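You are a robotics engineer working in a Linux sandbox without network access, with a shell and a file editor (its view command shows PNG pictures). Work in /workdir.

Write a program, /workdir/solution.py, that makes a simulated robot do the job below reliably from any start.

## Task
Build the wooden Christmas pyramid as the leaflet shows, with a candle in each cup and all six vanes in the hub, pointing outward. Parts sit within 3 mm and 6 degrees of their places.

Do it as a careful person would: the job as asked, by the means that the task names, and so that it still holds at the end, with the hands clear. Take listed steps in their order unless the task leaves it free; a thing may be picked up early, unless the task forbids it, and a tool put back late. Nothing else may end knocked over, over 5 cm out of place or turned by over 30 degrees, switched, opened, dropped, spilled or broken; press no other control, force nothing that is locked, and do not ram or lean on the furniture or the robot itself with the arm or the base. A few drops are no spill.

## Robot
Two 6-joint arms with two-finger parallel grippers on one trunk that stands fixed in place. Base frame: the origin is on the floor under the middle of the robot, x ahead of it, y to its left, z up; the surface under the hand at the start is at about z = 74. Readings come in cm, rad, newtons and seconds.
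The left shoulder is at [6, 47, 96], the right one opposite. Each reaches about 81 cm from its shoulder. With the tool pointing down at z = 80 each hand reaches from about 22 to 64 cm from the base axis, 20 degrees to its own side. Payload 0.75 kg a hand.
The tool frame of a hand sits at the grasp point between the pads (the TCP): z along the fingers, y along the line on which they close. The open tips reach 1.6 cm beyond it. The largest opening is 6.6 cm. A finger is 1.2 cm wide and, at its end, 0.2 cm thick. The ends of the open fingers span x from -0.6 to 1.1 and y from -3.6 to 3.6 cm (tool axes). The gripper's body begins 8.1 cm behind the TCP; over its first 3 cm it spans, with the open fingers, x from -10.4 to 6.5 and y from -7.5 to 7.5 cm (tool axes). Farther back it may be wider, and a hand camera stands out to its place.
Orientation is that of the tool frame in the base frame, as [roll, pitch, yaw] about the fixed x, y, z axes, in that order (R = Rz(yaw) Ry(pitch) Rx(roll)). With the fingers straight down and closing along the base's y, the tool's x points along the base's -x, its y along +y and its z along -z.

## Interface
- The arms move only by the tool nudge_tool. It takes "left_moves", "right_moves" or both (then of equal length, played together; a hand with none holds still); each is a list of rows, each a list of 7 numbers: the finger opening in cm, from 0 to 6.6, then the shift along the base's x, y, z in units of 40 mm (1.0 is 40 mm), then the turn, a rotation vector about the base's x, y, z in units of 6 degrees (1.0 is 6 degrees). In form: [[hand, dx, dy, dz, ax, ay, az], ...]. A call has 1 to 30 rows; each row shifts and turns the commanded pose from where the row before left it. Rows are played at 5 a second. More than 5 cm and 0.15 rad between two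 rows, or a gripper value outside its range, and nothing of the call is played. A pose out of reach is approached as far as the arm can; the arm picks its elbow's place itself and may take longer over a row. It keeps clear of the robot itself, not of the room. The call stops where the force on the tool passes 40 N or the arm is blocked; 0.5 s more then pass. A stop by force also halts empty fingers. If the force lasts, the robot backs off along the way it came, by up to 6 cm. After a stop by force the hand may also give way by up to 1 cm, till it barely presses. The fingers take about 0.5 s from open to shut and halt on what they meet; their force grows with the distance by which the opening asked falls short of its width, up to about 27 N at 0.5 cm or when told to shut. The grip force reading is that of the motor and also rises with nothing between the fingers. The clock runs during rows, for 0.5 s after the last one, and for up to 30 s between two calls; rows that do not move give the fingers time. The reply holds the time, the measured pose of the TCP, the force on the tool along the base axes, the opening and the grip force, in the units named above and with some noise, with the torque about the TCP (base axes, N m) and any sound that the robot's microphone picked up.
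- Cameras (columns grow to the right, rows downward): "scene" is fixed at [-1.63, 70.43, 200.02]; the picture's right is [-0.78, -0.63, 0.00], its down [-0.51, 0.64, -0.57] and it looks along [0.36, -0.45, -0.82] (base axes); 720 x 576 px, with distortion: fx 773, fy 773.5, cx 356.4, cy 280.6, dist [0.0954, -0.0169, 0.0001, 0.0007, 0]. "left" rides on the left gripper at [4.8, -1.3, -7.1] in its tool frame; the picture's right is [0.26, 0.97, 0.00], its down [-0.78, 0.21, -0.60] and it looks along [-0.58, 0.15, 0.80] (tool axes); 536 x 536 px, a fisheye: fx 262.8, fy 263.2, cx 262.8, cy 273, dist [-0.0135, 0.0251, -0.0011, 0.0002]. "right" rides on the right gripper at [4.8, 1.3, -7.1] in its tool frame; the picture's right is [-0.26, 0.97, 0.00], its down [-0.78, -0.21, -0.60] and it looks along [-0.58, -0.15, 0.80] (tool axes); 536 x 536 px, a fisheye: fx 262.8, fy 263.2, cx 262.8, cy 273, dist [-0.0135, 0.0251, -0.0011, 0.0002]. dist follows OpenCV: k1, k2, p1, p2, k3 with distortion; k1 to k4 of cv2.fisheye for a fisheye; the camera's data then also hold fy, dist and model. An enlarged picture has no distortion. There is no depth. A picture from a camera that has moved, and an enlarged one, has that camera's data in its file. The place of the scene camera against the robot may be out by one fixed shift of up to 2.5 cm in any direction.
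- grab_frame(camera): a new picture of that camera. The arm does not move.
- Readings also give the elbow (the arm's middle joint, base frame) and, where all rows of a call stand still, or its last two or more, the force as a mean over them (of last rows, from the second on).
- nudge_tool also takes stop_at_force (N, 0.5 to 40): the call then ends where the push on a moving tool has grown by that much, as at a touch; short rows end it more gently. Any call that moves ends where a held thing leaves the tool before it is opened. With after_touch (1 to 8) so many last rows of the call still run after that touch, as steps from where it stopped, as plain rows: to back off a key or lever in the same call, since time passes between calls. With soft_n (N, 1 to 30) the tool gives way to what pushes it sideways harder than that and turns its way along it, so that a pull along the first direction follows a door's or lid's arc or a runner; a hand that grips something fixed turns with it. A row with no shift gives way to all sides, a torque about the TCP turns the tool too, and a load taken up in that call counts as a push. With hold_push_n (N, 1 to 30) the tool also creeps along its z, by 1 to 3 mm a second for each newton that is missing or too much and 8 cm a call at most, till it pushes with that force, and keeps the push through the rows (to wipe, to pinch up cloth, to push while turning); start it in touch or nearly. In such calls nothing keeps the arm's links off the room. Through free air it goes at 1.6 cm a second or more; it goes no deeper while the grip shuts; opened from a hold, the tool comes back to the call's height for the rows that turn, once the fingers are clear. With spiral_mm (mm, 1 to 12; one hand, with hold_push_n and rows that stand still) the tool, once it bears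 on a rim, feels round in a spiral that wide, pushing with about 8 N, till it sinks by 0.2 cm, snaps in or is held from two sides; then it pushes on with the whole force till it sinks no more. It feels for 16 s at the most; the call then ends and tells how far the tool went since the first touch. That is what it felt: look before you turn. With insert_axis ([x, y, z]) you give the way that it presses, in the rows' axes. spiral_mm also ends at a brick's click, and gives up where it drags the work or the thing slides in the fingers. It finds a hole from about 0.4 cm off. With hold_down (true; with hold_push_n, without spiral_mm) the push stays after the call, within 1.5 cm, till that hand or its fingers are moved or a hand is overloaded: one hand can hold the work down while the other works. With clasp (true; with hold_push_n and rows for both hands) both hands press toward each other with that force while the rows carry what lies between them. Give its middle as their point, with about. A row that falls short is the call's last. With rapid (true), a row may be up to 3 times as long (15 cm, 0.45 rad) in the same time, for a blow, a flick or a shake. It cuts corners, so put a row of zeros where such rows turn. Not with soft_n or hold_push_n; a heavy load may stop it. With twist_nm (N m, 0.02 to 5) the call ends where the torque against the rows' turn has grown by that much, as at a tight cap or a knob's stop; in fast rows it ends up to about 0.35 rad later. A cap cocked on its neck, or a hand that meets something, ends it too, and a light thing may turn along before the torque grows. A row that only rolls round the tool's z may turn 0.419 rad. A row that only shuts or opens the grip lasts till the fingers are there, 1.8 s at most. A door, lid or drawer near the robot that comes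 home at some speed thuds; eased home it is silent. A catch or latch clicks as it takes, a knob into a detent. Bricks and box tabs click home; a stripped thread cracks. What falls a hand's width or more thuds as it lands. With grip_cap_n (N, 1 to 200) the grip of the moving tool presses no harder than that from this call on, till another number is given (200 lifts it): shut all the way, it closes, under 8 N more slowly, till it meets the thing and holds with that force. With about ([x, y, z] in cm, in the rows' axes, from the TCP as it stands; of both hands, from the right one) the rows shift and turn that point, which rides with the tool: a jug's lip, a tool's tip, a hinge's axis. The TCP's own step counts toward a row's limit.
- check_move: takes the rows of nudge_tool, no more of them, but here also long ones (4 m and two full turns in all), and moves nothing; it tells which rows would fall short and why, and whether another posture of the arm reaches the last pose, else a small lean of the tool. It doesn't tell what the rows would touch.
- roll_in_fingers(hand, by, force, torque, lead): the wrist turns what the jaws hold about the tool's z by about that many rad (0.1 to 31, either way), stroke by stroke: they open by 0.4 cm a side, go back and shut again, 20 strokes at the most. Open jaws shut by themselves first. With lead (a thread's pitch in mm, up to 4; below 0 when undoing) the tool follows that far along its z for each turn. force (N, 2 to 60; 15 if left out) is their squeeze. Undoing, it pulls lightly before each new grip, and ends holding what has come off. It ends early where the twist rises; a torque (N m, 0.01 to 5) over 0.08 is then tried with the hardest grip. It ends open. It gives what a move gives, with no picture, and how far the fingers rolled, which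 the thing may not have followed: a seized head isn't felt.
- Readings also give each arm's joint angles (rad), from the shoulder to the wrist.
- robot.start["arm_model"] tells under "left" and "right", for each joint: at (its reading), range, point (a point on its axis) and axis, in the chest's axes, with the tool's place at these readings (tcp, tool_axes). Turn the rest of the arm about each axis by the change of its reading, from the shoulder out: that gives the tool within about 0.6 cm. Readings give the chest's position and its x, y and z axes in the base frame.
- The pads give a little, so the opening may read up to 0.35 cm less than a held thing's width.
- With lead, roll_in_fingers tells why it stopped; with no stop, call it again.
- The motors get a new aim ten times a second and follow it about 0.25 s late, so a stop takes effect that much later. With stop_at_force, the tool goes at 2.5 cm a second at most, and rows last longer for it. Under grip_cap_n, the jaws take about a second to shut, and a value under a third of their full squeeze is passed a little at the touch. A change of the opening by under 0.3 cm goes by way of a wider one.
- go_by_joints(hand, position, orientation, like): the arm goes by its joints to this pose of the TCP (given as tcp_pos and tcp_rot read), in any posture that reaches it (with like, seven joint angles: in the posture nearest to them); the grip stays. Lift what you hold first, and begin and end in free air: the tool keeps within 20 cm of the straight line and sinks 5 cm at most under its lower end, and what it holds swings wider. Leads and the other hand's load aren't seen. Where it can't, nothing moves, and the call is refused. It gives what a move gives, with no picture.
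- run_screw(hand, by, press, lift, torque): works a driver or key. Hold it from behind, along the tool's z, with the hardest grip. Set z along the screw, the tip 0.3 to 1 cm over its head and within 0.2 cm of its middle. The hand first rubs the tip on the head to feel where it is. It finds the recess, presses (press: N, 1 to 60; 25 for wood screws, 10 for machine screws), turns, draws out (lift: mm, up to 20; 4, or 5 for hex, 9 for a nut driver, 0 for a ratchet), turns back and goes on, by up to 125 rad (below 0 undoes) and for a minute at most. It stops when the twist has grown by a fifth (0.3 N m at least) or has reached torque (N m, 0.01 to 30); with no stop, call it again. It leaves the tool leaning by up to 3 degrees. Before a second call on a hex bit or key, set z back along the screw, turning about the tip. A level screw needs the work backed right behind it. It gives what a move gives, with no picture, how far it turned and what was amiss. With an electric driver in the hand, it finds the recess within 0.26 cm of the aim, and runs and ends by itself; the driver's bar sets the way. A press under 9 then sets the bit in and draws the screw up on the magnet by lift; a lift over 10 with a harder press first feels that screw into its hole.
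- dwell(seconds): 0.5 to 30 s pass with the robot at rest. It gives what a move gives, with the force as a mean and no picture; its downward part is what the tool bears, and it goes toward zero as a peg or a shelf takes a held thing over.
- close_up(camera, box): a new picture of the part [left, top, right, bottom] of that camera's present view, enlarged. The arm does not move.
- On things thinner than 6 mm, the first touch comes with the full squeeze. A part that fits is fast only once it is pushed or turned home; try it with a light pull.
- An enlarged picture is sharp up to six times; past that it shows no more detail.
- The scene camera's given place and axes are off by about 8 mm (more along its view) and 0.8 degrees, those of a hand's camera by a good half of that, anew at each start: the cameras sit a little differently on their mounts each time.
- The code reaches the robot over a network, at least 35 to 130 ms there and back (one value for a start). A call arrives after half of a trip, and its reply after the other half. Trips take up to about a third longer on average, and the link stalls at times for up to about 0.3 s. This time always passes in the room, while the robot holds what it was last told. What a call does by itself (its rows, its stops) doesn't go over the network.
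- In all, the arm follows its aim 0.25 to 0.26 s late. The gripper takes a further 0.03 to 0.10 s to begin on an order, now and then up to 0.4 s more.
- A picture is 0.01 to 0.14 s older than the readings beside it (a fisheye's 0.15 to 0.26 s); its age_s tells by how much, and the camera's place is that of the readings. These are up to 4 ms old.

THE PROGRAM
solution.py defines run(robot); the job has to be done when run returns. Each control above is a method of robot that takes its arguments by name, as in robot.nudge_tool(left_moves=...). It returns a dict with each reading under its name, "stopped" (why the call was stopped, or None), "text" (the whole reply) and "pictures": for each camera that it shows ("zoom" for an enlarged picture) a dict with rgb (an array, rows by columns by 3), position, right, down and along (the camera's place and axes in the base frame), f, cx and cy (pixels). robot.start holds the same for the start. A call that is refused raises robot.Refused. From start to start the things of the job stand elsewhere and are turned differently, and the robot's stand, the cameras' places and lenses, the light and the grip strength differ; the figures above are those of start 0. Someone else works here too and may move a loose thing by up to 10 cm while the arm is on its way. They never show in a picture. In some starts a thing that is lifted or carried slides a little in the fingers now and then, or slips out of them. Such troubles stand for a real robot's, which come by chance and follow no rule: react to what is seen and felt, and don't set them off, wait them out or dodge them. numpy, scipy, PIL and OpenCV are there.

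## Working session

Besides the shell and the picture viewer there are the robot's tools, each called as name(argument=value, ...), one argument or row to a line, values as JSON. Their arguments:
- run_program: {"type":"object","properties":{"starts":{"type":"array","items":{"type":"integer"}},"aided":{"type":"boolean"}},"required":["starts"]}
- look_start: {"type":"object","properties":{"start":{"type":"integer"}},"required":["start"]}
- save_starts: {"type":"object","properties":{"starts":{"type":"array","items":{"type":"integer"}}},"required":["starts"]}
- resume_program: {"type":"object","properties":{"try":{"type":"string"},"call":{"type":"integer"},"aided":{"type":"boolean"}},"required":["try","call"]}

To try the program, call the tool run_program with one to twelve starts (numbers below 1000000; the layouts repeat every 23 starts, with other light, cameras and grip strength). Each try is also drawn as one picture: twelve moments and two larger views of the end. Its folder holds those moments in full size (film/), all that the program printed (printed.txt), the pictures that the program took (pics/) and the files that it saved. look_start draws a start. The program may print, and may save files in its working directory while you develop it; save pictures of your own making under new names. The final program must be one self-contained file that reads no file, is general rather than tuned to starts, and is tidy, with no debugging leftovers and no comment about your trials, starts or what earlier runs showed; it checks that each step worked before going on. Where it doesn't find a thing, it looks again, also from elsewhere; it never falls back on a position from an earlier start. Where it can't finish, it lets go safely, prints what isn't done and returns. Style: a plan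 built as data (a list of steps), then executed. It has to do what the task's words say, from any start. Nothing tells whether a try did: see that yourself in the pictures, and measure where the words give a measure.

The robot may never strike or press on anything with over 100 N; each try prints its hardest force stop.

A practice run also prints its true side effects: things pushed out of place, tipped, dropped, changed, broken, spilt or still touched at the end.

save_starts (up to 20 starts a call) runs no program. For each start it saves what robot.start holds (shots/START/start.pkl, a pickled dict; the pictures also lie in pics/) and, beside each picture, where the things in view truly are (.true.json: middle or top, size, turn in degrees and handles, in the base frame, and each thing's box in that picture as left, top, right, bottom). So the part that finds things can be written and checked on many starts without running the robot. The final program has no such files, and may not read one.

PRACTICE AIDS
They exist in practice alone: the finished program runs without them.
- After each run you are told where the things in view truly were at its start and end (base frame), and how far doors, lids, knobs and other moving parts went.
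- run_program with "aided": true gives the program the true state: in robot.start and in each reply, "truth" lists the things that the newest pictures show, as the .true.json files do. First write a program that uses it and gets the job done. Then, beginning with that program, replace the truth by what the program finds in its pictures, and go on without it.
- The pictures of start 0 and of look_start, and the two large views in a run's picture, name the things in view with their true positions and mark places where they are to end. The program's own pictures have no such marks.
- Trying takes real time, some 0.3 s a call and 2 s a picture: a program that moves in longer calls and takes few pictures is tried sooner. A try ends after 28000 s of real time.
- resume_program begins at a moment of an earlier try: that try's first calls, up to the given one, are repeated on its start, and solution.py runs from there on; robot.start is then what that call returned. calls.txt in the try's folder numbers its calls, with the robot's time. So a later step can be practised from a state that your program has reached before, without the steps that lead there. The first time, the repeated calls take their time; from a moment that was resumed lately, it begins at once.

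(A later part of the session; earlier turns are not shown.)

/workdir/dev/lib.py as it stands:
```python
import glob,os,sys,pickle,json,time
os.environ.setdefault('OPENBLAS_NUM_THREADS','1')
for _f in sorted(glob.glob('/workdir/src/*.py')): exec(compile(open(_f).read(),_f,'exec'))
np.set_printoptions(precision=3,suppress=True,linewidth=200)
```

```bash
cd /workdir && cat src/60_cell.py src/74_grips.py src/76_transfer.py src/78_look.py
```

```text
# ---------------------------------------------------------------- the robot with what it knows of the table

GOOD_FIT = 0.42


class Cell:
    def __init__(self, robot):
        self.robot, self.reply = robot, robot.start
        self.belief, self.table, self.snags = Belief(), None, []
        self.kit = [Thing(self.belief, kind) for kind in KIT]
        self.arms = {hand: Arm(self, hand) for hand in SIDE}

    def call(self, name, **arguments):
        reply = getattr(self.robot, name)(**arguments)
        if "left_tcp_pos" in reply:
            self.reply = reply
            self.recall(reply)
        return reply

    def recall(self, reply):
        for arm in self.arms.values():
            arm.read(reply)

    @property
    def things(self):
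        """The things whose places are known."""
        return [thing for thing in self.kit if all(under.found for under in thing.stack)]

    def all(self, kind):
        return [thing for thing in self.things if thing.kind == kind]

    def bodies(self, without=()):
        return [thing.body for thing in self.things if thing not in without]

    def inland(self, points):
        """How far points lie inside the table's edge."""
        return -(points[..., :2] @ self.table[:, :2].T + self.table[:, 2]).max(-1)

    def picture(self, arm, points=None):
        """The wide view of a hand's camera, or a close-up that takes in the points."""
        self.call("dwell", seconds=0.5)
        if points is None:
            view = View(self.call("grab_frame", camera=arm.hand)["pictures"][arm.hand], arm.balance)
        else:
            pixels = arm.lens.project(unplace(arm.camera.T, points))
            low, high = np.clip([pixels.min(0), pixels.max(0)], 50, arm.lens.size - 50)
            half = np.clip((high - low).max() / 2 + 12, 45, 190)
            middle = np.clip((low + high) / 2, 40 + half, arm.lens.size - 40 - half)
            box = [int(v) for v in (*(middle - half), *(middle + half))]
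            view = View(self.call("close_up", camera=arm.hand, box=box)["pictures"]["zoom"], arm.balance)
        view.arm, view.readings = arm, {key: value for key, value in self.reply.items() if key != "pictures"}
        self.situate(view)
        return view

    def situate(self, view):
        """Give the view its camera's place and the parts of the robot that may show in it."""
        arm = view.arm
        view.T, view.robot = arm.camera.T, finger_bodies(arm.T, arm.width) + arm.partner.bodies

    def measure(self, node, shape, view, blockers, jolts=()):
        """Fit a shape that rides on the node and, if it fits well, correct the estimate.

        Jolts are nodes with the covariance of a sudden shift, which is believed only if it fits clearly better.
        """
        self.situate(view)
        rates = self.belief.rates(node, view.arm.camera)
        ray = unplace(node.T, view.T[:3, 3]) - shape.middle
        before = rates @ self.belief.cov @ rates.T + spread(0.008 + 0.0004 * norm(ray), 0.015 / shape.radius)
        before[:3, :3] += np.outer(ray, ray) * 0.003 ** 2
        found = fit(shape, node.T, before, [view], blockers)
        if found and found.quality < 0.72 and found.seen > 0.25 and jolts:
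            wider = before + sum(rates[:, link.slots] @ cov @ rates[:, link.slots].T for link, cov in jolts)
            other = fit(shape, node.T, wider, [view], blockers)
            if other and other.quality > max(found.quality + 0.1, 0.55) and other.seen > 0.25:
                for link, cov in jolts:
                    self.belief.fade(link.slots, 1, cov)
                found, before = other, wider
        if found and found.quality > GOOD_FIT and found.seen > 0.12:
            self.belief.correct(rates, before, found.cov, found.change)
        return found

    def track(self, thing, view, jolt=0.0):
        """How well the view shows the thing near its place, from 0 to 1; None if it can't tell."""
        jolts = [(under, jolt ** 2 * under.upset()) for under in thing.stack if jolt]
        found = self.measure(thing, thing.shape, view, self.bodies([thing]), jolts)
        return found.quality if found and found.seen > (0.12 if found.quality > GOOD_FIT else 0.3) else None

    def scan(self, view):
        """Track everything in a wide view; give the things in whose places it shows the bare table."""
        gone, mask = [], view.uncovered(view.robot)
        for thing in self.things:
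            mark, skin = self.track(thing, view), thing.shape.skin
            if mark is not None and mark < GOOD_FIT and not thing.grip and not thing.seat:
                blue, seen = view.votes(place(thing.T, skin[:, :3] - 0.12 * skin[:, 3:6]), BLUE, mask)
                if blue.sum() > 0.3 * seen.sum() + 5:
                    gone.append(thing)
        return gone


# ---------------------------------------------------------------- grips

Grip = namedtuple("Grip", "T skew slant width gape cost seating")
STANDOFF, CARRY_ONLY = 4.5, np.inf


def fan(point, closing, along, tilts, width, cost=0.0, seating=0.0, skew=0 * X, gape=None, slant=0 * X):
    """Grips at one point of a part: the tool's pose in the part's axes, tilted about the closing line.

    On the table the jaws may come at the part turned by a skew (degrees), so that closing turns it into line,
    and may set it down turned further by a slant, from which it rolls to rest.
    """
    grips = []
    for tilt in tilts:
        z = turn(closing * tilt * DEG) @ along
        for y in (closing, -closing):
            R = np.c_[np.cross(y, z), y, z]
            T, *turned = (pose(turn(v * DEG) @ R, point) @ pose(p=-PINCH) for v in (0 * X, skew, skew + slant))
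            grips.append(Grip(T, *inverse(T) @ turned, width, gape or width + 1.6, cost + (tilt / 110) ** 2, seating))
    return grips


def vane_grips():
    """A vane is seated by its block; by its blade or its tab it can only be carried."""
    _, across, face = BLADE[:3, :3].T
    grips = fan([0.2, 0, 1.0], Y, -Z, range(-10, 51, 10), 1.2, slant=35 * X)
    grips += fan([0.2, 0, 1.0], Y, -Z, (-30, -20), 1.2, 0, CARRY_ONLY, slant=35 * X)
    for way in (-1, 1):
        grips += fan(place(BLADE, [6.6, 0.7 * way, 0]), -way * face, -way * across, range(-40, 81, 20), 0.26,
                     0, CARRY_ONLY)
    for skew in (22, 44, 62):
        grips += fan(place(BLADE, [6.6, -0.7, 0]), face, across, range(-40, 41, 20), 0.26,
                     (skew / 40) ** 2, CARRY_ONLY, -skew * X, 2.2 + skew / 35)
    grips += fan(place(BLADE, [7.35, 0, 0]), across, -face, range(-40, 41, 20), 4.2, 1.5, CARRY_ONLY, slant=25 * X)
    grips += fan(-1.2 * Z, Y, Z, range(-50, 51, 25), 0.36, 1, CARRY_ONLY)
    return grips + fan(-1.2 * Z, X, Z, range(-60, 61, 30), 1.4, 2, CARRY_ONLY)


def crossbar_grips():
    grips = fan([2.5, 0, 0.85], Y, -Z, range(0, 73, 12), 2.6) + fan([5, 0, 0.85], Y, -Z, range(36, 73, 12), 2.6, 1)
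    for way in (-1, 1):
        grips += fan([3.2, 0, 0.6], Z, way * Y, range(-40, 41, 20), 1.2, 1)
        for skew, gape in ((25, 5.2), (46, WIDE)):
            grips += fan([1, 0, 0.85], Y, -Z, range(30, 71, 20), 2.6, skew / 15, CARRY_ONLY, way * skew * Z, gape)
    return grips


def make_grips():
    """Round parts are held near their tops; lower grips serve to take them up when they have fallen over."""
    candle = fan(5.4 * Z, Y, -Z, range(0, 91, 10), 1.4) + fan(2.2 * Z, Y, -Z, range(60, 136, 25), 1.4, 3, CARRY_ONLY)
    fir = fan(6.55 * Z, Y, -Z, range(30, 91, 10), 2.6) + fan(4.55 * Z, Y, -Z, range(0, 91, 15), 3.6, 0.2)
    fir += fan(2.45 * Z, Y, -Z, range(60, 136, 25), 4.4, 3, CARRY_ONLY)
    return dict(
        base=fan(3.15 * Z, Y, -Z, range(0, 61, 20), 2.1),
        spindle=fan(17.5 * Z, Y, -Z, range(0, 76, 15), 1.0) + fan(12.5 * Z, Y, -Z, range(45, 91, 15), 1.0),
        hub=fan(3.7 * Z, Y, -Z, range(0, 71, 14), 2.2) + fan([3.0, 0, 1.1], Z, -X, range(-50, 51, 25), 2.2, 6),
        candle=candle, fir=fir, crossbar=crossbar_grips(), vane=vane_grips())


GRIPS = make_grips()
SYMMETRIES = {kind: np.array([pose(about_z(2 * np.pi * k / count)) for k in range(count)])
              for kind, count in dict(candle=24, spindle=24, fir=24, hub=24, crossbar=2, vane=1).items()}


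def backed(T, distance=STANDOFF):
    return shifted(T, -distance * T[:3, 2])


def strain(hand, T, least=0.04):
    """How awkward tool poses are for the arm; infinite where it can't take them."""
    q = joints_for(hand, T)
    spare = slack(q)
    cost = 3 * ramp(spare, 0.35, 0.04) ** 2 + 0.1 * q[..., 3] ** 2 + 0.02 * q[..., 5] ** 2
    return np.where(spare > least, cost, np.inf)


# ---------------------------------------------------------------- from where a part is to its seat

Leg = namedtuple("Leg", "action arm grip tool target")
LIFT = 3.5
ON_TABLE, IN_AIR = ([26, -45, TABLE], [58, 45, TABLE]), ([28, -22, 83], [50, 22, 100])


def free_spots(cell, thing, low, high, margin, count):
    """Random points in a box, if possible with that margin to the other things and well inside the table's edge."""
    spots = RANDOM.uniform(low, high, (20 * count, 3))
    rooms = [shape.beyond(unplace(T, spots)) for shape, T in cell.bodies([thing])]
    rooms += [norm(spots - snag, axis=1) - 6 for snag in cell.snags] + [cell.inland(spots) - max(7 - margin, 1)]
    return spots[np.argsort(-np.min(rooms, axis=0, initial=margin), kind="stable")[:count]]


class Transfer:
    """The cheapest chain of grips that takes a part to a seat, by way of the table or the other hand."""

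    def __init__(self, cell, thing, seats):
        self.cell, self.thing, self.seats, self.found = cell, thing, seats, {}
        self.holds = [(arm, grip) for arm in cell.arms.values() for grip in GRIPS[thing.kind]]
        if thing.grip:
            self.holds.append((thing.parent, thing.grip._replace(T=inverse(thing.local))))
        fellows = cell.all("vane") if thing.kind == "vane" else [thing]
        self.spaces = {(arm, seating): Space(arm, fellows if seating else [thing], False)
                       for arm in cell.arms.values() for seating in (False, True)}
        self.turns, self.skewed = SYMMETRIES[thing.kind], np.array([is_turned(grip.skew) for _, grip in self.holds])
        self.own = np.array([grip.cost + sum(1.5 for hand, T in thing.failures if hand is arm and apart(T, grip.T) < 7)
                             for arm, grip in self.holds])
        self.places = {"pick": [thing.T], "seat": [seat.T for seat in seats]}
        self.lifts = {"pick": LIFT, "lay": LIFT, "pass": 0, "seat": seats[0].mouths[0] + 1}
        self.options = {action: self.strains(action, places) for action, places in self.places.items()}
        self.options["seat"] += [[1.5 * bool(seat.spin) + 0.5 * abs(seat.spin)] for seat in seats]
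        self.costs = {"pick": self.options["pick"].min((1, 2)) + self.own,
                      "seat": self.options["seat"].min((1, 2)) + [grip.seating for _, grip in self.holds]}
        if thing.parent or apart(thing.T, on_table(thing.shape, thing.T, 1)) > 3:
            self.costs["pick"][self.skewed] = np.inf
        if thing.grip:
            self.costs["pick"] = np.r_[np.full(len(self.holds) - 1, np.inf), 0]
            self.costs["seat"][-1] += self.own[-1] - thing.grip.cost
            self.found["pick", (len(self.holds) - 1,)], self.own[-1] = None, np.inf

    def tools(self, action, grip, places):
        """The tool's pose for each place and symmetry of the part."""
        extra = {"pick": grip.skew, "lay": grip.slant}.get(action, np.eye(4))
        tools = np.array(places)[:, None] @ (self.turns @ grip.T @ extra)
        if action == "lay":
            tools[..., 2, 3] -= headroom([(self.thing.shape, tools[0, 0] @ inverse(grip.T))])
        return tools

    def strains(self, action, places):
        """For each hold, place and symmetry: the worst strain at the grip, behind it and above it."""
        rows, lift = [], self.lifts[action]
        for arm, grip in self.holds:
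            tools = self.tools(action, grip, places)
            poses = [tools, tools @ pose(p=-STANDOFF * Z)] + ([pose(p=lift * Z) @ tools] if lift else [])
            rows.append(strain(arm.hand, np.array(poses)).max(0))
        return np.array(rows, np.float32)

    def add_stopovers(self):
        """Free places on the table and in the air where the grip can be changed."""
        cell, thing, shape = self.cell, self.thing, self.thing.shape
        few, rest = len(self.turns) > 2, shape.rests[0]
        radius = norm((place(rest, shape.corners) - place(rest, shape.middle))[:, :2], axis=1).max()
        rest = shifted(rest, -place(rest, shape.middle) * [1, 1, 0])
        self.places["lay"] = [pose(about_z(RANDOM.uniform(0, 2 * np.pi)), spot * [1, 1, 0]) @ rest for spot in
                              free_spots(cell, thing, *ON_TABLE, radius + 2.5, 70 if few else 200)]
        self.places["pass"] = [pose(Rotation.from_quat(RANDOM.normal(size=4)).as_matrix(), spot) @ pose(p=-shape.middle)
                               for spot in free_spots(cell, thing, *IN_AIR, radius + 3, 60 if few else 700)]
        self.options.update({action: self.strains(action, self.places[action]) for action in ("lay", "pass")})
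        self.options["again"] = self.strains("pick", self.places["lay"])
        stands = thing.kind != "spindle"
        for action, then, price in (("lay", "again", 2.0 if stands else np.inf), ("pass", "pass", 2.5)):
            giving, taking = self.options[action].min(2), self.options[then].min(2)
            self.costs[action] = np.array([(row + taking).min(1) for row in giving]) + self.own + price
        hands = np.array([arm.hand for arm, _ in self.holds])
        points = np.array([place(grip.T, [PINCH, -9 * Z]) for _, grip in self.holds])
        roomy = np.any([(norm(place(T, points) - points[:, None], axis=3) > [2.1, 10]).all(2) for T in self.turns], 0)
        self.costs["pass"][(hands == hands[:, None]) | ~roomy | self.skewed] = np.inf

    def squeeze(self, action, arm, grip, tool):
        """The cost of coming near other things while gripping or letting go there."""
        path, room = [(backed(tool, d), grip.gape) for d in (0, 1.5, STANDOFF)], 1.0 if self.lifts[action] else 3.0
        wanted = room
        for T, opening in path + [(shifted(tool, z * Z), grip.width) for z in np.arange(self.lifts[action], 1, -2.5)]:
            room = self.spaces[arm, action == "seat"].room(T, opening, limit=room)
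            if room < 0.08 + (wanted - 1) / 2:
                return np.inf
        return 2 * (1 - room / wanted) ** 2

    def best(self, action, hold, places, strains):
        """The cheapest of a hold's options at these places, as cost and leg."""
        (arm, grip), best = self.holds[hold], (np.inf, None)
        tools = self.tools(action, grip, places)
        for m, s in zip(*np.unravel_index(np.argsort(strains, axis=None), strains.shape)):
            if strains[m, s] < best[0] - 0.1:
                cost = strains[m, s] + self.squeeze(action, arm, grip, tools[m, s])
                if cost < best[0]:
                    best = cost, Leg(action, arm, grip, tools[m, s], self.seats[m] if action == "seat" else None)
        return best

    def examine(self, action, holds):
        """Check one link of a chain for collisions; give what that adds to its cost, and its leg."""
        first, places = self.options[action][holds[0]], self.places[action]
        if len(holds) == 1:
            cost, leg = self.best(action, holds[0], places, first)
            return cost - first.min(), leg
        second, (other, grip) = self.options["again" if action == "lay" else action][holds[1]], self.holds[holds[1]]
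        both, best, then = first.min(1) + second.min(1), (np.inf, None), "pick" if action == "lay" else action
        for m in np.argsort(both)[:12]:
            if both[m] < best[0] - 1:
                cost, leg = self.best(action, holds[0], places[m:m + 1], first[m:m + 1])
                strains = second[m] + cost
                for s in np.flatnonzero(np.isfinite(strains)) if action == "pass" else ():
                    taker = arm_bodies(other.hand, places[m] @ self.turns[s] @ grip.T, grip.gape)
                    room = clearance(arm_bodies(leg.arm.hand, leg.tool, leg.grip.gape), taker, 2.5)
                    strains[s] += 2.5 - room if room > 1.0 else np.inf
                    if room < 0 and len(self.turns) == 1:
                        return np.inf, None
                cost, taking = self.best(then, holds[1], places[m:m + 1], strains[None])
                if cost < best[0]:
                    best = cost, leg._replace(target=taking)
        return best[0] - both.min(), best[1]

    def seating(self):
        """The easiest grip at the seat, as cost and leg."""
        best, costs = (np.inf, None), self.costs["seat"]
        for k in np.argsort(costs):
            if costs[k] < best[0] - 0.1:
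                extra, leg = self.examine("seat", (k,))
                best = min(best, (costs[k] + extra, leg), key=lambda option: option[0])
        return best

    def cheapest(self):
        """The cost and the links of the cheapest chain with two stopovers at the most."""
        totals, chains = self.costs["pick"], [[("pick", (k,))] for k in range(len(self.holds))]
        actions, best = [action for action in ("lay", "pass") if action in self.costs], (np.inf, [])
        for _ in range(3 if actions else 1):
            k = int((totals + self.costs["seat"]).argmin())
            best = min(best, (totals[k] + self.costs["seat"][k], chains[k] + [("seat", (k,))]), key=lambda v: v[0])
            if actions:
                onward = np.vstack([totals[:, None] + self.costs[action] for action in actions])
                ways, origins = np.divmod(onward.argmin(0), len(totals))
                totals = onward.min(0)
                chains = [chains[i] + [(actions[w], (int(i), k))] for k, (w, i) in enumerate(zip(ways, origins))]
        return best

    def solve(self):
        """The legs of the best chain that is free of collisions; none if there is no such chain."""
        for _ in range(600):
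            cost, chain = self.cheapest()
            link = next((link for link in chain[-1:] + chain if link not in self.found), None)
            if cost > 3.5 and "lay" not in self.costs:
                self.add_stopovers()
            elif link:
                extra, self.found[link] = self.examine(*link)
                self.costs[link[0]][link[1]] += extra
            else:
                return [self.found[link] for link in chain if self.found[link]]
        return []


# ---------------------------------------------------------------- looking at the work

class Lost(Setback):
    """A thing is not where it was."""

    def __init__(self, thing):
        super().__init__(f"the {thing.kind} is not where it was")
        self.thing = thing


class Proud(Setback):
    """A part is in its seat, but not all the way."""

    def __init__(self, thing):
        super().__init__(f"the {thing.kind} is not fully home")
        self.thing = thing


SIGHT = unit([0, -0.35, 1])


def viewpoints(arm, points, others=(), keep_off=(), distance=(15, 30), rise=0.4):
    """Tool poses from which the camera sees the points, across the other lines of sight; best first."""
    middle, mount, space = points.mean(0), arm.camera.local, Space(arm)
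    space.obstacles += list(keep_off)
    turns = Rotation.from_quat(RANDOM.normal(size=(6000, 4))).as_matrix()
    rays, distances = turns @ mount[:3, :3] @ SIGHT, RANDOM.uniform(*distance, len(turns))
    eyes, tools = middle - rays * distances[:, None], np.tile(np.eye(4), (len(turns), 1, 1))
    tools[:, :3, :3], tools[:, :3, 3] = turns, eyes - turns @ mount[:3, 3]
    costs = strain(arm.hand, tools) + distances / 15 + 3 * (rays[:, 2] + rise) ** 2 + 9 * (rays[:, 2] > -0.1)
    for eye in others:
        costs += 3 * (rays @ unit(middle - eye)) ** 2
    found = []
    for k in np.argsort(costs)[:150]:
        if costs[k] < (sorted(found)[2][0] if len(found) > 2 else 12) and space.room(tools[k], WIDE, limit=4) > 3.5:
            found.append((costs[k] + 6 * concealed(space.obstacles, eyes[k], points).mean(), k))
    return [tools[k] for _, k in sorted(found)[:3]]


def go_and_watch(arm, points, **options):
    """Take an empty hand to where it sees the points; tell whether there is such a place."""
    arm.opening = WIDE
    goal = next((T for T in viewpoints(arm, points, **options) if find_route(arm, T)), None)
    if goal is not None:
        travel(arm, goal)
    return goal is not None


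def sight(arms, things, points=None, jolt=1.0):
    """Close-ups by these hands that bring the things' places up to date; one that is plainly gone is lost."""
    points = place(things[0].T, things[0].shape.corners) if points is None else points
    riders = [vane for vane in arms[0].cell.all("vane") if vane.seat and vane.parent in things and vane not in things]
    for thing in dict.fromkeys(under for thing in riders + things for under in thing.stack):
        thing.slacken()
    marks = {thing: [] for thing in things}
    for arm in arms:
        view = arm.cell.picture(arm, points)
        for rider in riders:
            arm.cell.track(rider, view)
        for thing in things:
            marks[thing].append(arm.cell.track(thing, view, jolt))
    for thing in things:
        told = [mark for mark in marks[thing] if mark is not None]
        if told and max(told) < GOOD_FIT:
            raise Lost(thing)


def glance(arm):
    """A wide look at whether anything has been moved."""
    gone = arm.cell.scan(arm.cell.picture(arm))
    if gone:
        raise Lost(gone[0])


def look_for(cell, thing):
    """Look for a thing from where the hands are, then round its last place, then all over the table."""
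    spot, views = np.r_[thing.middle[:2], TABLE + 1], []
    free = sorted((arm for arm in cell.arms.values() if not arm.held), key=lambda arm: norm(shoulder(arm.hand) - spot))
    thing.found = False
    if not thing.shape.portable:
        discover(cell, thing, [cell.picture(arm) for arm in cell.arms.values()], spot, 0.65)
    fence = [(other.shape, shifted(other.T, 8 * way)) for other in cell.kit if thing in other.stack for way in ring(6)]
    for _ in range(0 if thing.found else 4):
        park(free[0].partner)
        if go_and_watch(free[0], spot + 7 * ring(8), others=[view.T[:3, 3] for view in views], keep_off=fence,
                        distance=(24, 42), rise=0.85):
            views.append(cell.picture(free[0]))
    if views:
        take_stock(cell, views, spot)
    if not thing.found:
        take_stock(cell, views + [view for arm in free for view in overview(arm, 1)])
    if not thing.found:
        raise Setback(f"the {thing.kind} is nowhere to be seen")
    if thing.seat:
        confirm_seat(cell, thing)


def confirm_seat(cell, thing):
    """Check that a part sits right; if it doesn't seem to, judge it afresh from two more sides."""
    if thing.seat.holds(thing):
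        return
    points, eyes = place(thing.T, thing.shape.corners), []
    thing.loosen([0.05, 0.05, 0.2], 0.04, thing.T)
    for arm in cell.arms.values():
        park(arm.partner)
        if not arm.held and go_and_watch(arm, points, others=eyes):
            sight([arm], thing.stack[:2], np.vstack([points, thing.parent.middle]))
            eyes.append(arm.camera.T[:3, 3])
    if not thing.seat.holds(thing, 1.2, 15):
        thing.seat = None
        raise Setback(f"the {thing.kind} is not in its seat")
    if not thing.seat.holds(thing) and thing.nudges < 2:
        raise Proud(thing)


def inspect(cell):
    """Look over the parts that nothing locks in place, from both sides."""
    groups = [cell.all("base") + cell.all("candle") + cell.all("hub"), cell.all("hub") + cell.all("vane")]
    for arm in cell.arms.values():
        park(arm.partner)
        if go_and_watch(arm, np.array([thing.middle for thing in sum(groups, [])]), distance=(30, 40), rise=0.6):
            for group in groups:
                sight([arm], group, np.vstack([place(thing.T, thing.shape.corners) for thing in group]))
    for group in groups:
        for thing in group[1:]:
            confirm_seat(cell, thing)
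```

```bash
cd /workdir && cat /tmp/p.py; cat dev/plan.py; cat b.sh; cat dev/dbg.py; ls dev
```

```text
__name__='x';exec(open('/workdir/dev/plan.py').read())
cell=world('226');b=cell.kit[0];print(b.middle,[(t.kind,t.middle[:2].round()) for t in cell.things if t.kind in('fir','leaflet','stand','holder')])
b.local=pose(about_z(-119*DEG),b.T[:3,3]+[-3.5,5,0]);b.origin=b.T
step=PLAN[0];t,legs=plan_step(cell,step);print(legs and [gname(t,l) for l in legs])
for s in free_seats(cell,step):
    T=Transfer(cell,t,[s]);print(s.T[:3,3],[norm((s.T[:3,3]-shoulder(h))[:2]).round(1) for h in SIDE],T.costs['seat'].min(),T.seating()[0])
here=b.T;others=cell.bodies([b])
for distance, heading, k in product((4.0, 8, 12), (180, 140, 220), range(4)):
    cup=CUPS[k];T=dragged(here,cup,distance*about_z(heading*DEG)[:,0])
    cl=clearance([(b.shape, blend(here, T, share)) for share in (0.3, 0.6, 1)],others,1.0)
    if cl>0.8:
        b.local=T;c=max(Transfer(cell,t,[s]).seating()[0] for s in free_seats(cell,step));b.local=here
        print(distance,heading,k,'%.1f'%cl,'%.1f'%c,bool(plan_slide(cell,cup,T)))
exec(open('/workdir/dev/lib.py').read())
class Fake:
    def __init__(s,start): s.start=start
def gname(t,l):
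    return f"{l.action[:3]}{l.arm.hand[0].upper()}{l.grip.width}/{angle(l.tool[:3,2],-Z)/DEG:.0f}{'^' if l.tool[2,0]>0.1 else ''}"+('~%.0f'%(norm(turn_vector(l.grip.skew[:3,:3]))/DEG) if l.action=='pick' and l.grip.skew.trace()<3.99 else '')
def world(st):
    if '_' in st:
        g={};exec(open('/workdir/dev/ld.py').read(),g);c=g["load"](st,min(int(f[:-4]) for f in os.listdir("/workdir/runs/%s/s"%st.replace("_","_start"))))
        pickle.dump(([(t.kind,t.T) for t in c.things],c.table),open(f'/workdir/dev/world{st.split("_")[1]}.pkl','wb'));st=st.split('_')[1]
    W,table=pickle.load(open(f'/workdir/dev/world{st}.pkl','rb'))
    cell=Cell(Fake(pickle.load(open('/workdir/shots/0/start.pkl','rb'))));cell.table=table
    for k,T in W:
        t=next(t for t in cell.kit if t.kind==k and not t.found);t.local=T;t.found=True;t.origin=T
    return cell
if __name__=='__main__':
  def shove(arm,tools,thing): out.append(f"shove{arm.hand[0].upper()}/{angle(tools[0][:3,2],-Z)/DEG:.0f} {(tools[-1][:3,3]-tools[0][:3,3])[:2].round()}")
  def look_for(*a): pass
  def sight(*a): pass
  for st in sys.argv[1:]:
    cell=world(st);t0=time.time();b=cell.all('base')[0].T;out=[]
    for n in range(30):
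        if not undone(cell): break
        step=undone(cell)[0];t,legs=plan_step(cell,step)
        st_=easier_stand(cell,t,[[s] for s in free_seats(cell,step)],0.6) if step.part=='candle' else None
        if st_ is not None: st_=st_[3];B=cell.kit[0];B.nudges+=1;out.append('slide %s %.0f'%(gap(B.T,st_)[0][:2].round(),gap(B.T,st_)[1][2]/DEG));B.local=st_;continue
        if os.environ.get('C') and step.part!='candle': break
        h=legs and legs[-1].target.spin
        if h: out.append('turn %.0f'%(h/DEG));turn_hub(cell,legs[-1].target.host,np.clip(h,-1.3,1.3));continue
        if not legs:
            try: rake(cell,t);continue
            except Lost: out.append('!!NO RAKE '+t.kind);break
        out.append(f"{t.kind[:3]} "+' '.join(gname(t,l) for l in legs))
        s=legs[-1].target;t.parent,t.local,t.seat=s.host,s.local,s
    print(st,len(undone(cell)),'%.0fs'%(time.time()-t0),' | '.join(out))
#!/bin/bash
cd /workdir; echo "$1" > /tmp/opt.py; shift; python3 build.py dev/draw.py dev/dbg.py "$@" /tmp/opt.py; rm -f /tmp/stop; python3 -c "exec(open('solution.py').read())"
import pickle,time,os,sys,traceback
np.set_printoptions(precision=2,suppress=True,linewidth=200)
class D: seen={}; calls=0; pics=0; truth={}; view=None; marks=[]; cell=None; resume=None; stop=None; limit=3000; t0=time.time(); out=None; raw=True
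def log(*a):
    if D.out is None: D.out=open('log.txt','w',buffering=1)
    _print(f'[{D.calls}]',*a,file=D.out)
_print=print
def print(*a): log('PRINT',*a);_print(*a)
def wrap(owner,name):
    old=owner[name] if isinstance(owner,dict) else getattr(owner,name)
    def deco(f):
        new=lambda *a,**k:f(old,*a,**k)
        owner.__setitem__(name,new) if isinstance(owner,dict) else setattr(owner,name,new)
    return deco
G=globals()
class Enough(Exception): pass
def flush():
    v=D.view
    if v is None: return
    D.view=None
    if D.marks or v.fisheye:
        if D.marks: D.cell.situate(v)
        im=overlay(v,D.cell.bodies(),1);cv2.putText(im,f'{v.n} '+' '.join(D.marks)[:70],(4,16),0,.45,(255,255,255),1,cv2.LINE_AA)
        os.makedirs('o',exist_ok=True);cv2.imwrite(f'o/{v.n}.jpg',im);log('  look',v.n,v.arm.hand[0],*D.marks)
    D.marks=[]
@wrap(Cell,'call')
def _(old,cell,name,**k):
    D.cell=cell;flush()
    if time.time()-D.t0>D.limit or os.path.exists('/tmp/stop'): raise Enough
    D.calls+=1;r=old(cell,name,**k)
    if r.get('truth'):
        D.truth=r['truth']
        for u in D.truth:
            k=KIND.get(u['name'])
            if k and KIT.count(k)==1:
                t=cell.kit[KIT.index(k)]
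                if k in D.seen and not t.handled and norm(np.subtract(u['centre'],D.seen[k]))>0.5: log('== MOVED',k,D.seen.pop(k),u['centre'],'hands',*[a.T[:3,3].round() for a in cell.arms.values()])
                D.seen.setdefault(k,u['centre'])
    if r.get('stopped'): log('STOPPED',r['stopped'])
    for line in r['text'].split('\n'):
        if 'sound' in line.lower() or 'heard' in line.lower(): log('SOUND',line[:200])
    return r
@wrap(Cell,'picture')
def _(old,cell,*a):
    v=old(cell,*a);v.n=D.calls;D.view=v;return v
@wrap(Cell,'track')
def _(old,cell,t,view,*a):
    A=inverse(view.arm.camera.T)@t.T;m=old(cell,t,view,*a);B=inverse(view.arm.camera.T)@t.T
    if view is D.view and (m is not None or not view.fisheye): D.marks.append(f"{t.kind[:3]}:"+('-' if m is None else f"{m*100:.0f}/{norm(place(A,t.shape.middle)-place(B,t.shape.middle))*10:.1f}mm/{norm(gap(A,B)[1])/DEG:.1f}d"))
    return m
def force(arm): return np.array(arm.cell.reply[arm.hand+'_force'])
@wrap(Arm,'settle')
def _(old,arm,T,within):
    c=D.calls;old(arm,T,within);flush()
    if D.calls>c: log('  settle',D.calls-c,arm.miss(T)*10)
@wrap(Insertion,'line_up')
def _(old,s,mouth,above):
    old(s,mouth,above);log('  lined up above %.1f off %.1f'%((s.height()-mouth)*10,s.offset()*10))
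for _n in ('press_home','slide_base','turn_hub','rake','look_for','put_aside','find_in_hand','inspect','withdraw','survey'):
    @wrap(G,_n)
    def _(old,*a):
        log('==',old.__name__,*[getattr(v,'kind',getattr(v,'hand','%.0f'%(v/DEG) if isinstance(v,float) else '')) for v in a],'t',D.cell.reply['t'] if D.cell else 0)
        try: old(*a)
        finally:
            flush()
            for t in [v for v in a if isinstance(v,Thing)] or ([t for t in D.cell.kit if t.seat] if old.__name__=='inspect' else []): log('  ->' if old.__name__!='inspect' else '  =>',t.found,state(t))
            if old.__name__ in('survey','look_for'): log('== missing',[t.kind for t in D.cell.kit if not t.found])
@wrap(Arm,'jaws')
def _(old,arm,o):
    p=place(arm.T,PINCH);old(arm,o);log('  jaws',arm.hand[0],round(o,2),arm.width,'moved',(place(arm.T,PINCH)-p)*10,force(arm))
@wrap(Arm,'glide')
def _(old,arm,T,pace=1.0,free=True):
    p=place(arm.T,PINCH);old(arm,T,pace,free)
    if not free: log('   went',((place(arm.T,PINCH)-p)*10).round(1),'miss',(arm.miss(T)*10).round(1),'F',force(arm))
@wrap(G,'lower')
def _(old,arm,tool_at,height,to,step,*a):
    h=height();r=old(arm,tool_at,height,to,step,*a)
    if h>to: log('  lower %.2f -> %.2f (%.2f)'%(h,height(),to),r)
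    return r
def true_of(t):
    c=[u for u in D.truth if KIND.get(u['name'])==t.kind]
    return min(c,key=lambda u:norm(t.middle-u['centre'])) if c else None
def state(t):
    u=true_of(t);s='' if u is None else f"TRUE {u['centre']} yaw {u['yaw']} tilt {u['tilt']}"
    if t.seat: E=inverse(t.seat.T)@t.T;s+=f" seat err {E[:3,3]*10} tilt {angle(E[:3,2],Z)/DEG:.1f}"+(' yaw %.1f'%(E[1,0]/DEG))*(t.kind=='vane')
    return f"{t.kind} est {t.middle} tilt {angle(t.T[:3,2],Z)/DEG:.0f} {s}"
for _n in list(ACTIONS):
    @wrap(ACTIONS,_n)
    def _(old,leg,t):
        log('==',leg.action,t.kind,leg.arm.hand,'w',leg.grip.width,'tilt %.0f'%(angle(leg.tool[:3,2],-Z)/DEG),'camup'*int(leg.tool[2,0]>.1),'skew %.0f'%(norm(turn_vector(leg.grip.skew[:3,:3]))/DEG),'q',joints_for(leg.arm.hand,leg.tool),'t',D.cell.reply['t'],'real %.0f cpu %.0f'%(time.time()-D.t0,time.process_time()))
        try: old(leg,t)
        finally: flush();log('  ->',state(t))
SHARED={**{('s',k):s for k,s in SHAPES.items()},**{('p',st.part,i,j):p for j,st in enumerate(PLAN) for i,p in enumerate(st.places)}}
class P(pickle.Pickler):
    def persistent_id(s,o):
        if o is D.cell.robot: return ('robot',)
        if isinstance(o,type) and G.get(o.__name__) is o: return ('c',o.__name__)
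        return next((k for k,v in SHARED.items() if v is o),None)
def load(f,robot=None):
    class U(pickle.Unpickler):
        def persistent_load(s,k): return robot if k[0]=='robot' else G[k[1]] if k[0]=='c' else SHARED[k]
    return U(open(f,'rb')).load()
def snap(cell):
    for a in cell.arms.values(): a.lens.rgb=None
    cell.reply={k:v for k,v in cell.reply.items() if k!='pictures'};os.makedirs('s',exist_ok=True);P(open(f's/{D.calls}.pkl','wb')).dump(cell)
@wrap(G,'advance')
def _(old,cell,step):
    D.cell=cell;snap(cell)
    if D.stop and step.name.startswith(D.stop): raise Enough
    old(cell,step)
@wrap(G,'sight')
def _(old,arms,*a,**k):
    snap(arms[0].cell);return old(arms,*a,**k)
@wrap(G,'run')
def _(old,robot):
    try:
        if robot.start['t']>0:
            D.calls=int(D.resume.split('/')[-1]);cell=load('/workdir/runs/%s/s/%s.pkl'%tuple(D.resume.split('/')),robot)
            log('resumed',cell.reply['t'],robot.start['t']);cell.reply=robot.start;cell.recall(robot.start);D.cell=cell;build(cell);withdraw(cell)
        else: old(robot)
    except Enough: log('enough')
    except Exception: log(traceback.format_exc());_print('CRASH',traceback.format_exc()[-300:])
    flush();log('END undone',len(undone(D.cell)),'real %.0f cpu %.0f'%(time.time()-D.t0,time.process_time()))
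@wrap(Arm,'follow')
def _(old,arm,poses,*a,**k):
    q,aim,w=arm.q,arm.aim,np.r_[force(arm),arm.cell.reply[arm.hand+'_moment']]
    try: old(arm,poses,*a,**k)
    finally: pickle.dump((D.calls,arm.hand,a,q,arm.readings_for(poses[-1]),arm.q,aim,D.sent,w,np.r_[force(arm),arm.cell.reply[arm.hand+'_moment']],arm.cell.reply['t']),open('moves.pkl','ab'))
@wrap(Arm,'send')
def _(old,arm,aims,**k):
    D.sent=aims[-1];return old(arm,aims,**k)
chk.py
col.pkl
col.py
ctl.py
ctlan.py
dbg.py
det.py
det2.py
draw.py
drive0.py
drop.py
ed.py
exp1.py
exp2.py
fingerfit.py
fric.py
fric2.py
geofit.py
gs.py
head.py
ident.pkl
ident.py
ident2.py
kin0.py
ld.py
lib.py
mv.py
plan.py
rec.py
sur.py
sur2.py
t1.py
t2.py
t3.py
t4.py
t5.py
t6.py
t7.py
tl.py
world0.pkl
world1.pkl
world103.pkl
world104.pkl
world105.pkl
world106.pkl
world107.pkl
world108.pkl
world109.pkl
world110.pkl
world111.pkl
world112.pkl
world113.pkl
world114.pkl
world115.pkl
world116.pkl
world117.pkl
world118.pkl
world119.pkl
world12.pkl
world120.pkl
world121.pkl
world122.pkl
world123.pkl
world124.pkl
world125.pkl
world13.pkl
world14.pkl
world15.pkl
world16.pkl
world17.pkl
world18.pkl
world19.pkl
world2.pkl
world20.pkl
world21.pkl
world226.pkl
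world24.pkl
world25.pkl
world26.pkl
world27.pkl
world28.pkl
world3.pkl
world32.pkl
world33.pkl
world34.pkl
world37.pkl
world4.pkl
world45.pkl
world46.pkl
world52.pkl
world53.pkl
world54.pkl
world6.pkl
world7.pkl
world8.pkl
```

```bash
cd /workdir && cat dev/lib.py | head -30; time python3 /tmp/p.py; cat src/65_route.py src/37_body.py
```

```text
import glob,os,sys,pickle,json,time
os.environ.setdefault('OPENBLAS_NUM_THREADS','1')
for _f in sorted(glob.glob('/workdir/src/*.py')): exec(compile(open(_f).read(),_f,'exec'))
np.set_printoptions(precision=3,suppress=True,linewidth=200)
[57.017  1.832 83.052] [('leaflet', array([86.,  8.])), ('fir', array([37.,  8.])), ('holder', array([35., 22.])), ('stand', array([66., 26.]))]
[]
[56.071 -2.009 76.202] [np.float64(70.1), np.float64(67.3)] 0.24684524536132812 0.24684524536132812
[62.378  9.37  76.202] [np.float64(67.8), np.float64(79.7)] 0.29756200313568115 inf
[50.999 15.678 76.202] [np.float64(54.8), np.float64(77.2)] 0.0003379483532626182 0.0003379483532626182
[44.691  4.298 76.202] [np.float64(57.6), np.float64(64.3)] 0.00013678616960532963 0.00013678616960532963
4.0 220 1 0.9 inf False
4.0 220 3 0.9 1.5 True
# ---------------------------------------------------------------- ways through free air

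class Space:
    """The room that the things, the table and the rest of the robot leave to one arm and its load."""

    def __init__(self, arm, without=(), partner=True):
        self.hand = arm.hand
        self.obstacles = [thing.body for thing in arm.cell.kit if thing not in (arm.held, *without)]
        self.obstacles += arm.partner.bodies if partner else []

    def room(self, T, opening, load=None, limit=5.0):
        *ends, forearm, upper_arm = ([(load[0], T @ load[1])] if load else []) + arm_bodies(self.hand, T, opening)
        corners = np.vstack([place(at, shape.corners) for shape, at in ends + [forearm]])
        limit = min(limit, corners[:, 2].min() - TABLE, (corners[:, ::2] - BEAM_CORNER).max(1).min())
        return clearance([upper_arm], ends, clearance(ends + [forearm], self.obstacles, limit))


def apart(A, B):
    return norm(A[:3, 3] - B[:3, 3]) + 11 * norm(A[:3, :3] - B[:3, :3])


def swing(hand, a, b, step):
    """Tool poses about a step apart, as the joints turn evenly from a to b."""
    coarse = [forward(hand, q) for q in np.linspace(a, b, 5)]
    count = int(sum(map(apart, coarse, coarse[1:])) / step) + 1
    return [forward(hand, q) for q in np.linspace(a, b, count + 1)[1:]]


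def find_route(arm, goal, narrows=0.0):
    """Postures between which the arm can swing freely to the goal, or None.

    The way may be about as tight as its ends are for so many cm of narrows, and has to widen from there on.
    """
    hand, space, load, width = arm.hand, Space(arm), arm.cargo, max(arm.width, arm.opening)
    ends = [(T, space.room(T, width, load)) for T in (arm.T, goal)]
    ends = [(T, min(0.7 * room, room - 0.1) - 0.015 * narrows) for T, room in ends]

    def passable(a, b):
        poses, k = swing(hand, a, b, 1.0), 0
        while k < len(poses):
            room = space.room(poses[k], width, load, 7.0)
            need = min(2.5, *(least + 0.12 * max(norm(poses[k][:3, 3] - T[:3, 3]) - narrows, 0) for T, least in ends))
            if room < need:
                return False
            k += max(1, int(room - need + 1))
        return True

    def straightened(route):
        onward = next((k for k in reversed(range(2, len(route))) if passable(route[0], route[k])), 1)
        return route[:1] + straightened(route[onward:]) if route else []

    trees = [[[joints_for(hand, T)]] for T, _ in ends]
    if passable(trees[0][0][0], trees[1][0][0]):
        return trees[0][0] + trees[1][0]
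    for attempt in range(160):
        mine, theirs = trees[attempt % 2], trees[1 - attempt % 2]
        branch = mine[-1] if attempt < 16 else mine[RANDOM.integers(len(mine))]
        T = forward(hand, branch[-1])
        q = joints_for(hand, shifted(T, 4 * Z - 2.5 * T[:3, 2] * (attempt % 4 < 2)))
        if attempt >= 16:
            towards = (q, PARK, theirs[-1][-1])[RANDOM.integers(3)]
            q = branch[-1] + RANDOM.uniform(0.1, 1) * (towards - branch[-1] + RANDOM.normal(0, 0.2, 6))
            q[1] = max(q[1], PARK[1])
        q = np.clip(q, LOW, HIGH)
        if passable(branch[-1], q):
            mine.append(branch + [q])
            for other in sorted(theirs, key=lambda path: norm(path[-1] - q))[:2]:
                if passable(q, other[-1]):
                    return straightened((mine[-1] + other[::-1])[::-1 if attempt % 2 else 1])
    return None


def travel(arm, goal):
    """Go to the goal through free air."""
    route = find_route(arm, goal) or find_route(arm, goal, 9.0)
    if route is None:
        raise Setback(f"no free way for the {arm.hand} arm")
    poses = [T for a, b in zip(route, route[1:]) for T in swing(arm.hand, a, b, 0.5)]
    rows, k = [], 0
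    while k < len(poses):
        rows.append(poses[k])
        k += int(min(6 if arm.held else 8, 1.7 * np.sqrt(min(k + 1, len(poses) - k))))
    if rows:
        arm.follow(rows + poses[-1:])


def park(arm):
    goal = forward(arm.hand, PARK)
    if apart(arm.T, goal) > 5:
        travel(arm, goal)


# ---------------------------------------------------------------- the robot's body

PINCH, FINGERTIP = np.array([0.33, 0, 1.3]), np.array([0.36, 0, 1.6])
WIDE = 6.6


def make_finger(side):
    """A finger in the tool's axes, with the jaws shut."""
    def corner(x, z, outer):
        return np.array([x, side * (0.02 + 0.097 * (1.5 - z) + outer * (0.2 + 0.348 * (1.5 - z))), z])

    finger = Shape()
    blade = [(2.0, -4.3), (0.87, 1.6), (-0.14, 1.6), (-2.5, -5.0)]
    faces = unit([[0, -side, -0.097], [0, side, 0.445]])
    for a, b in zip(blade, blade[1:]):
        for outer, face in enumerate(faces):
            finger.line(corner(*a, outer), corner(*b, outer), face, unit([b[1] - a[1], 0, a[0] - b[0]]), BLACK)
    root = [(2.0, -4.3), (3.0, -4.9), (3.2, -5.8), (2.6, -8.1), (-2.6, -8.1), (-2.5, -5.0)]
    for outline in (blade, root):
        finger.hulls.append(np.array([corner(*a, outer) for a in outline for outer in (0, 1)]))
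        finger.cover(finger.hulls[-1], faces[0], BLACK)
    return finger.done()


def make_palm(side):
    palm = Shape().box([-2.5, -7.8, -10.7], [2.4, 7.8, -7.2], BLACK).box([-3.5, -3.4, -22], [3, 3.4, -10], BLACK)
    palm.box([-11, -2.8, -15], [-3, 2.8, -10], BLACK)
    return palm.box([2, 1.3 * side - 1.4, -9.5], [6.8, 1.3 * side + 1.4, -6.6], BLACK).done()


FINGERS = {side: make_finger(side) for side in (-1, 1)}
PALMS = {hand: make_palm(side) for hand, side in SIDE.items()}
LINK = Shape().turned([(3.2, -3), (3.2, FORE + 2)], BLACK).done()
BEAM_CORNER = np.array([17.0, 86.0])
MOUNTS = {hand: pose(about_z(side * 14.8 * DEG) @ about_y(-36.6 * DEG) @ about_z(90 * DEG), [4.82, 1.29 * side, -7.11])
          for hand, side in SIDE.items()}


def finger_bodies(T, opening):
    return [(FINGERS[side], shifted(T, T[:3, 1] * side * opening / 2)) for side in (-1, 1)]


def arm_bodies(hand, T, opening):
    """Fingers, palm, forearm and upper arm, each as (shape, pose)."""
    _, joints, axes = chain(hand, joints_for(hand, T))
    bodies = finger_bodies(T, opening) + [(PALMS[hand], T)]
    for k in (2, 1):
        along = unit(joints[k + 1] - joints[k])
        bodies.append((LINK, pose(np.c_[np.cross(axes[1], along), axes[1], along], joints[k])))
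    return bodies


def clearance(movers, others, limit):
    """The least distance between two lists of bodies, up to the limit."""
    if not others:
        return limit
    middles = np.array([place(T, shape.middle) for shape, T in others])
    radii = np.array([shape.radius for shape, _ in others])
    for shape, T in movers:
        for k in np.flatnonzero(shape.beyond(unplace(T, middles)) < radii + limit):
            other, between = others[k][0], inverse(others[k][1]) @ T
            limit = other.distance(place(between, shape.cloud), limit)
            limit = shape.distance(unplace(between, other.cloud), limit)
    return limit


def headroom(bodies):
    return min((shape.corners @ T[2, :3]).min() + T[2, 3] for shape, T in bodies) - TABLE


def concealed(bodies, eye, points):
    """Which points the bodies hide from the eye."""
    hidden = np.zeros(len(points), bool)
    rays = unit(points - eye)
    for shape, T in bodies:
        to = place(T, shape.middle) - eye
        if len(points) and to @ to - max((rays @ to).max(), 0) ** 2 < (shape.radius + 0.1) ** 2:
            hidden |= shape.hides(unplace(T, eye), unplace(T, points), 0.08 if shape.colour == BLACK else 0.02)
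    return hidden


real	0m3.945s
user	0m3.768s
sys	0m0.091s
```

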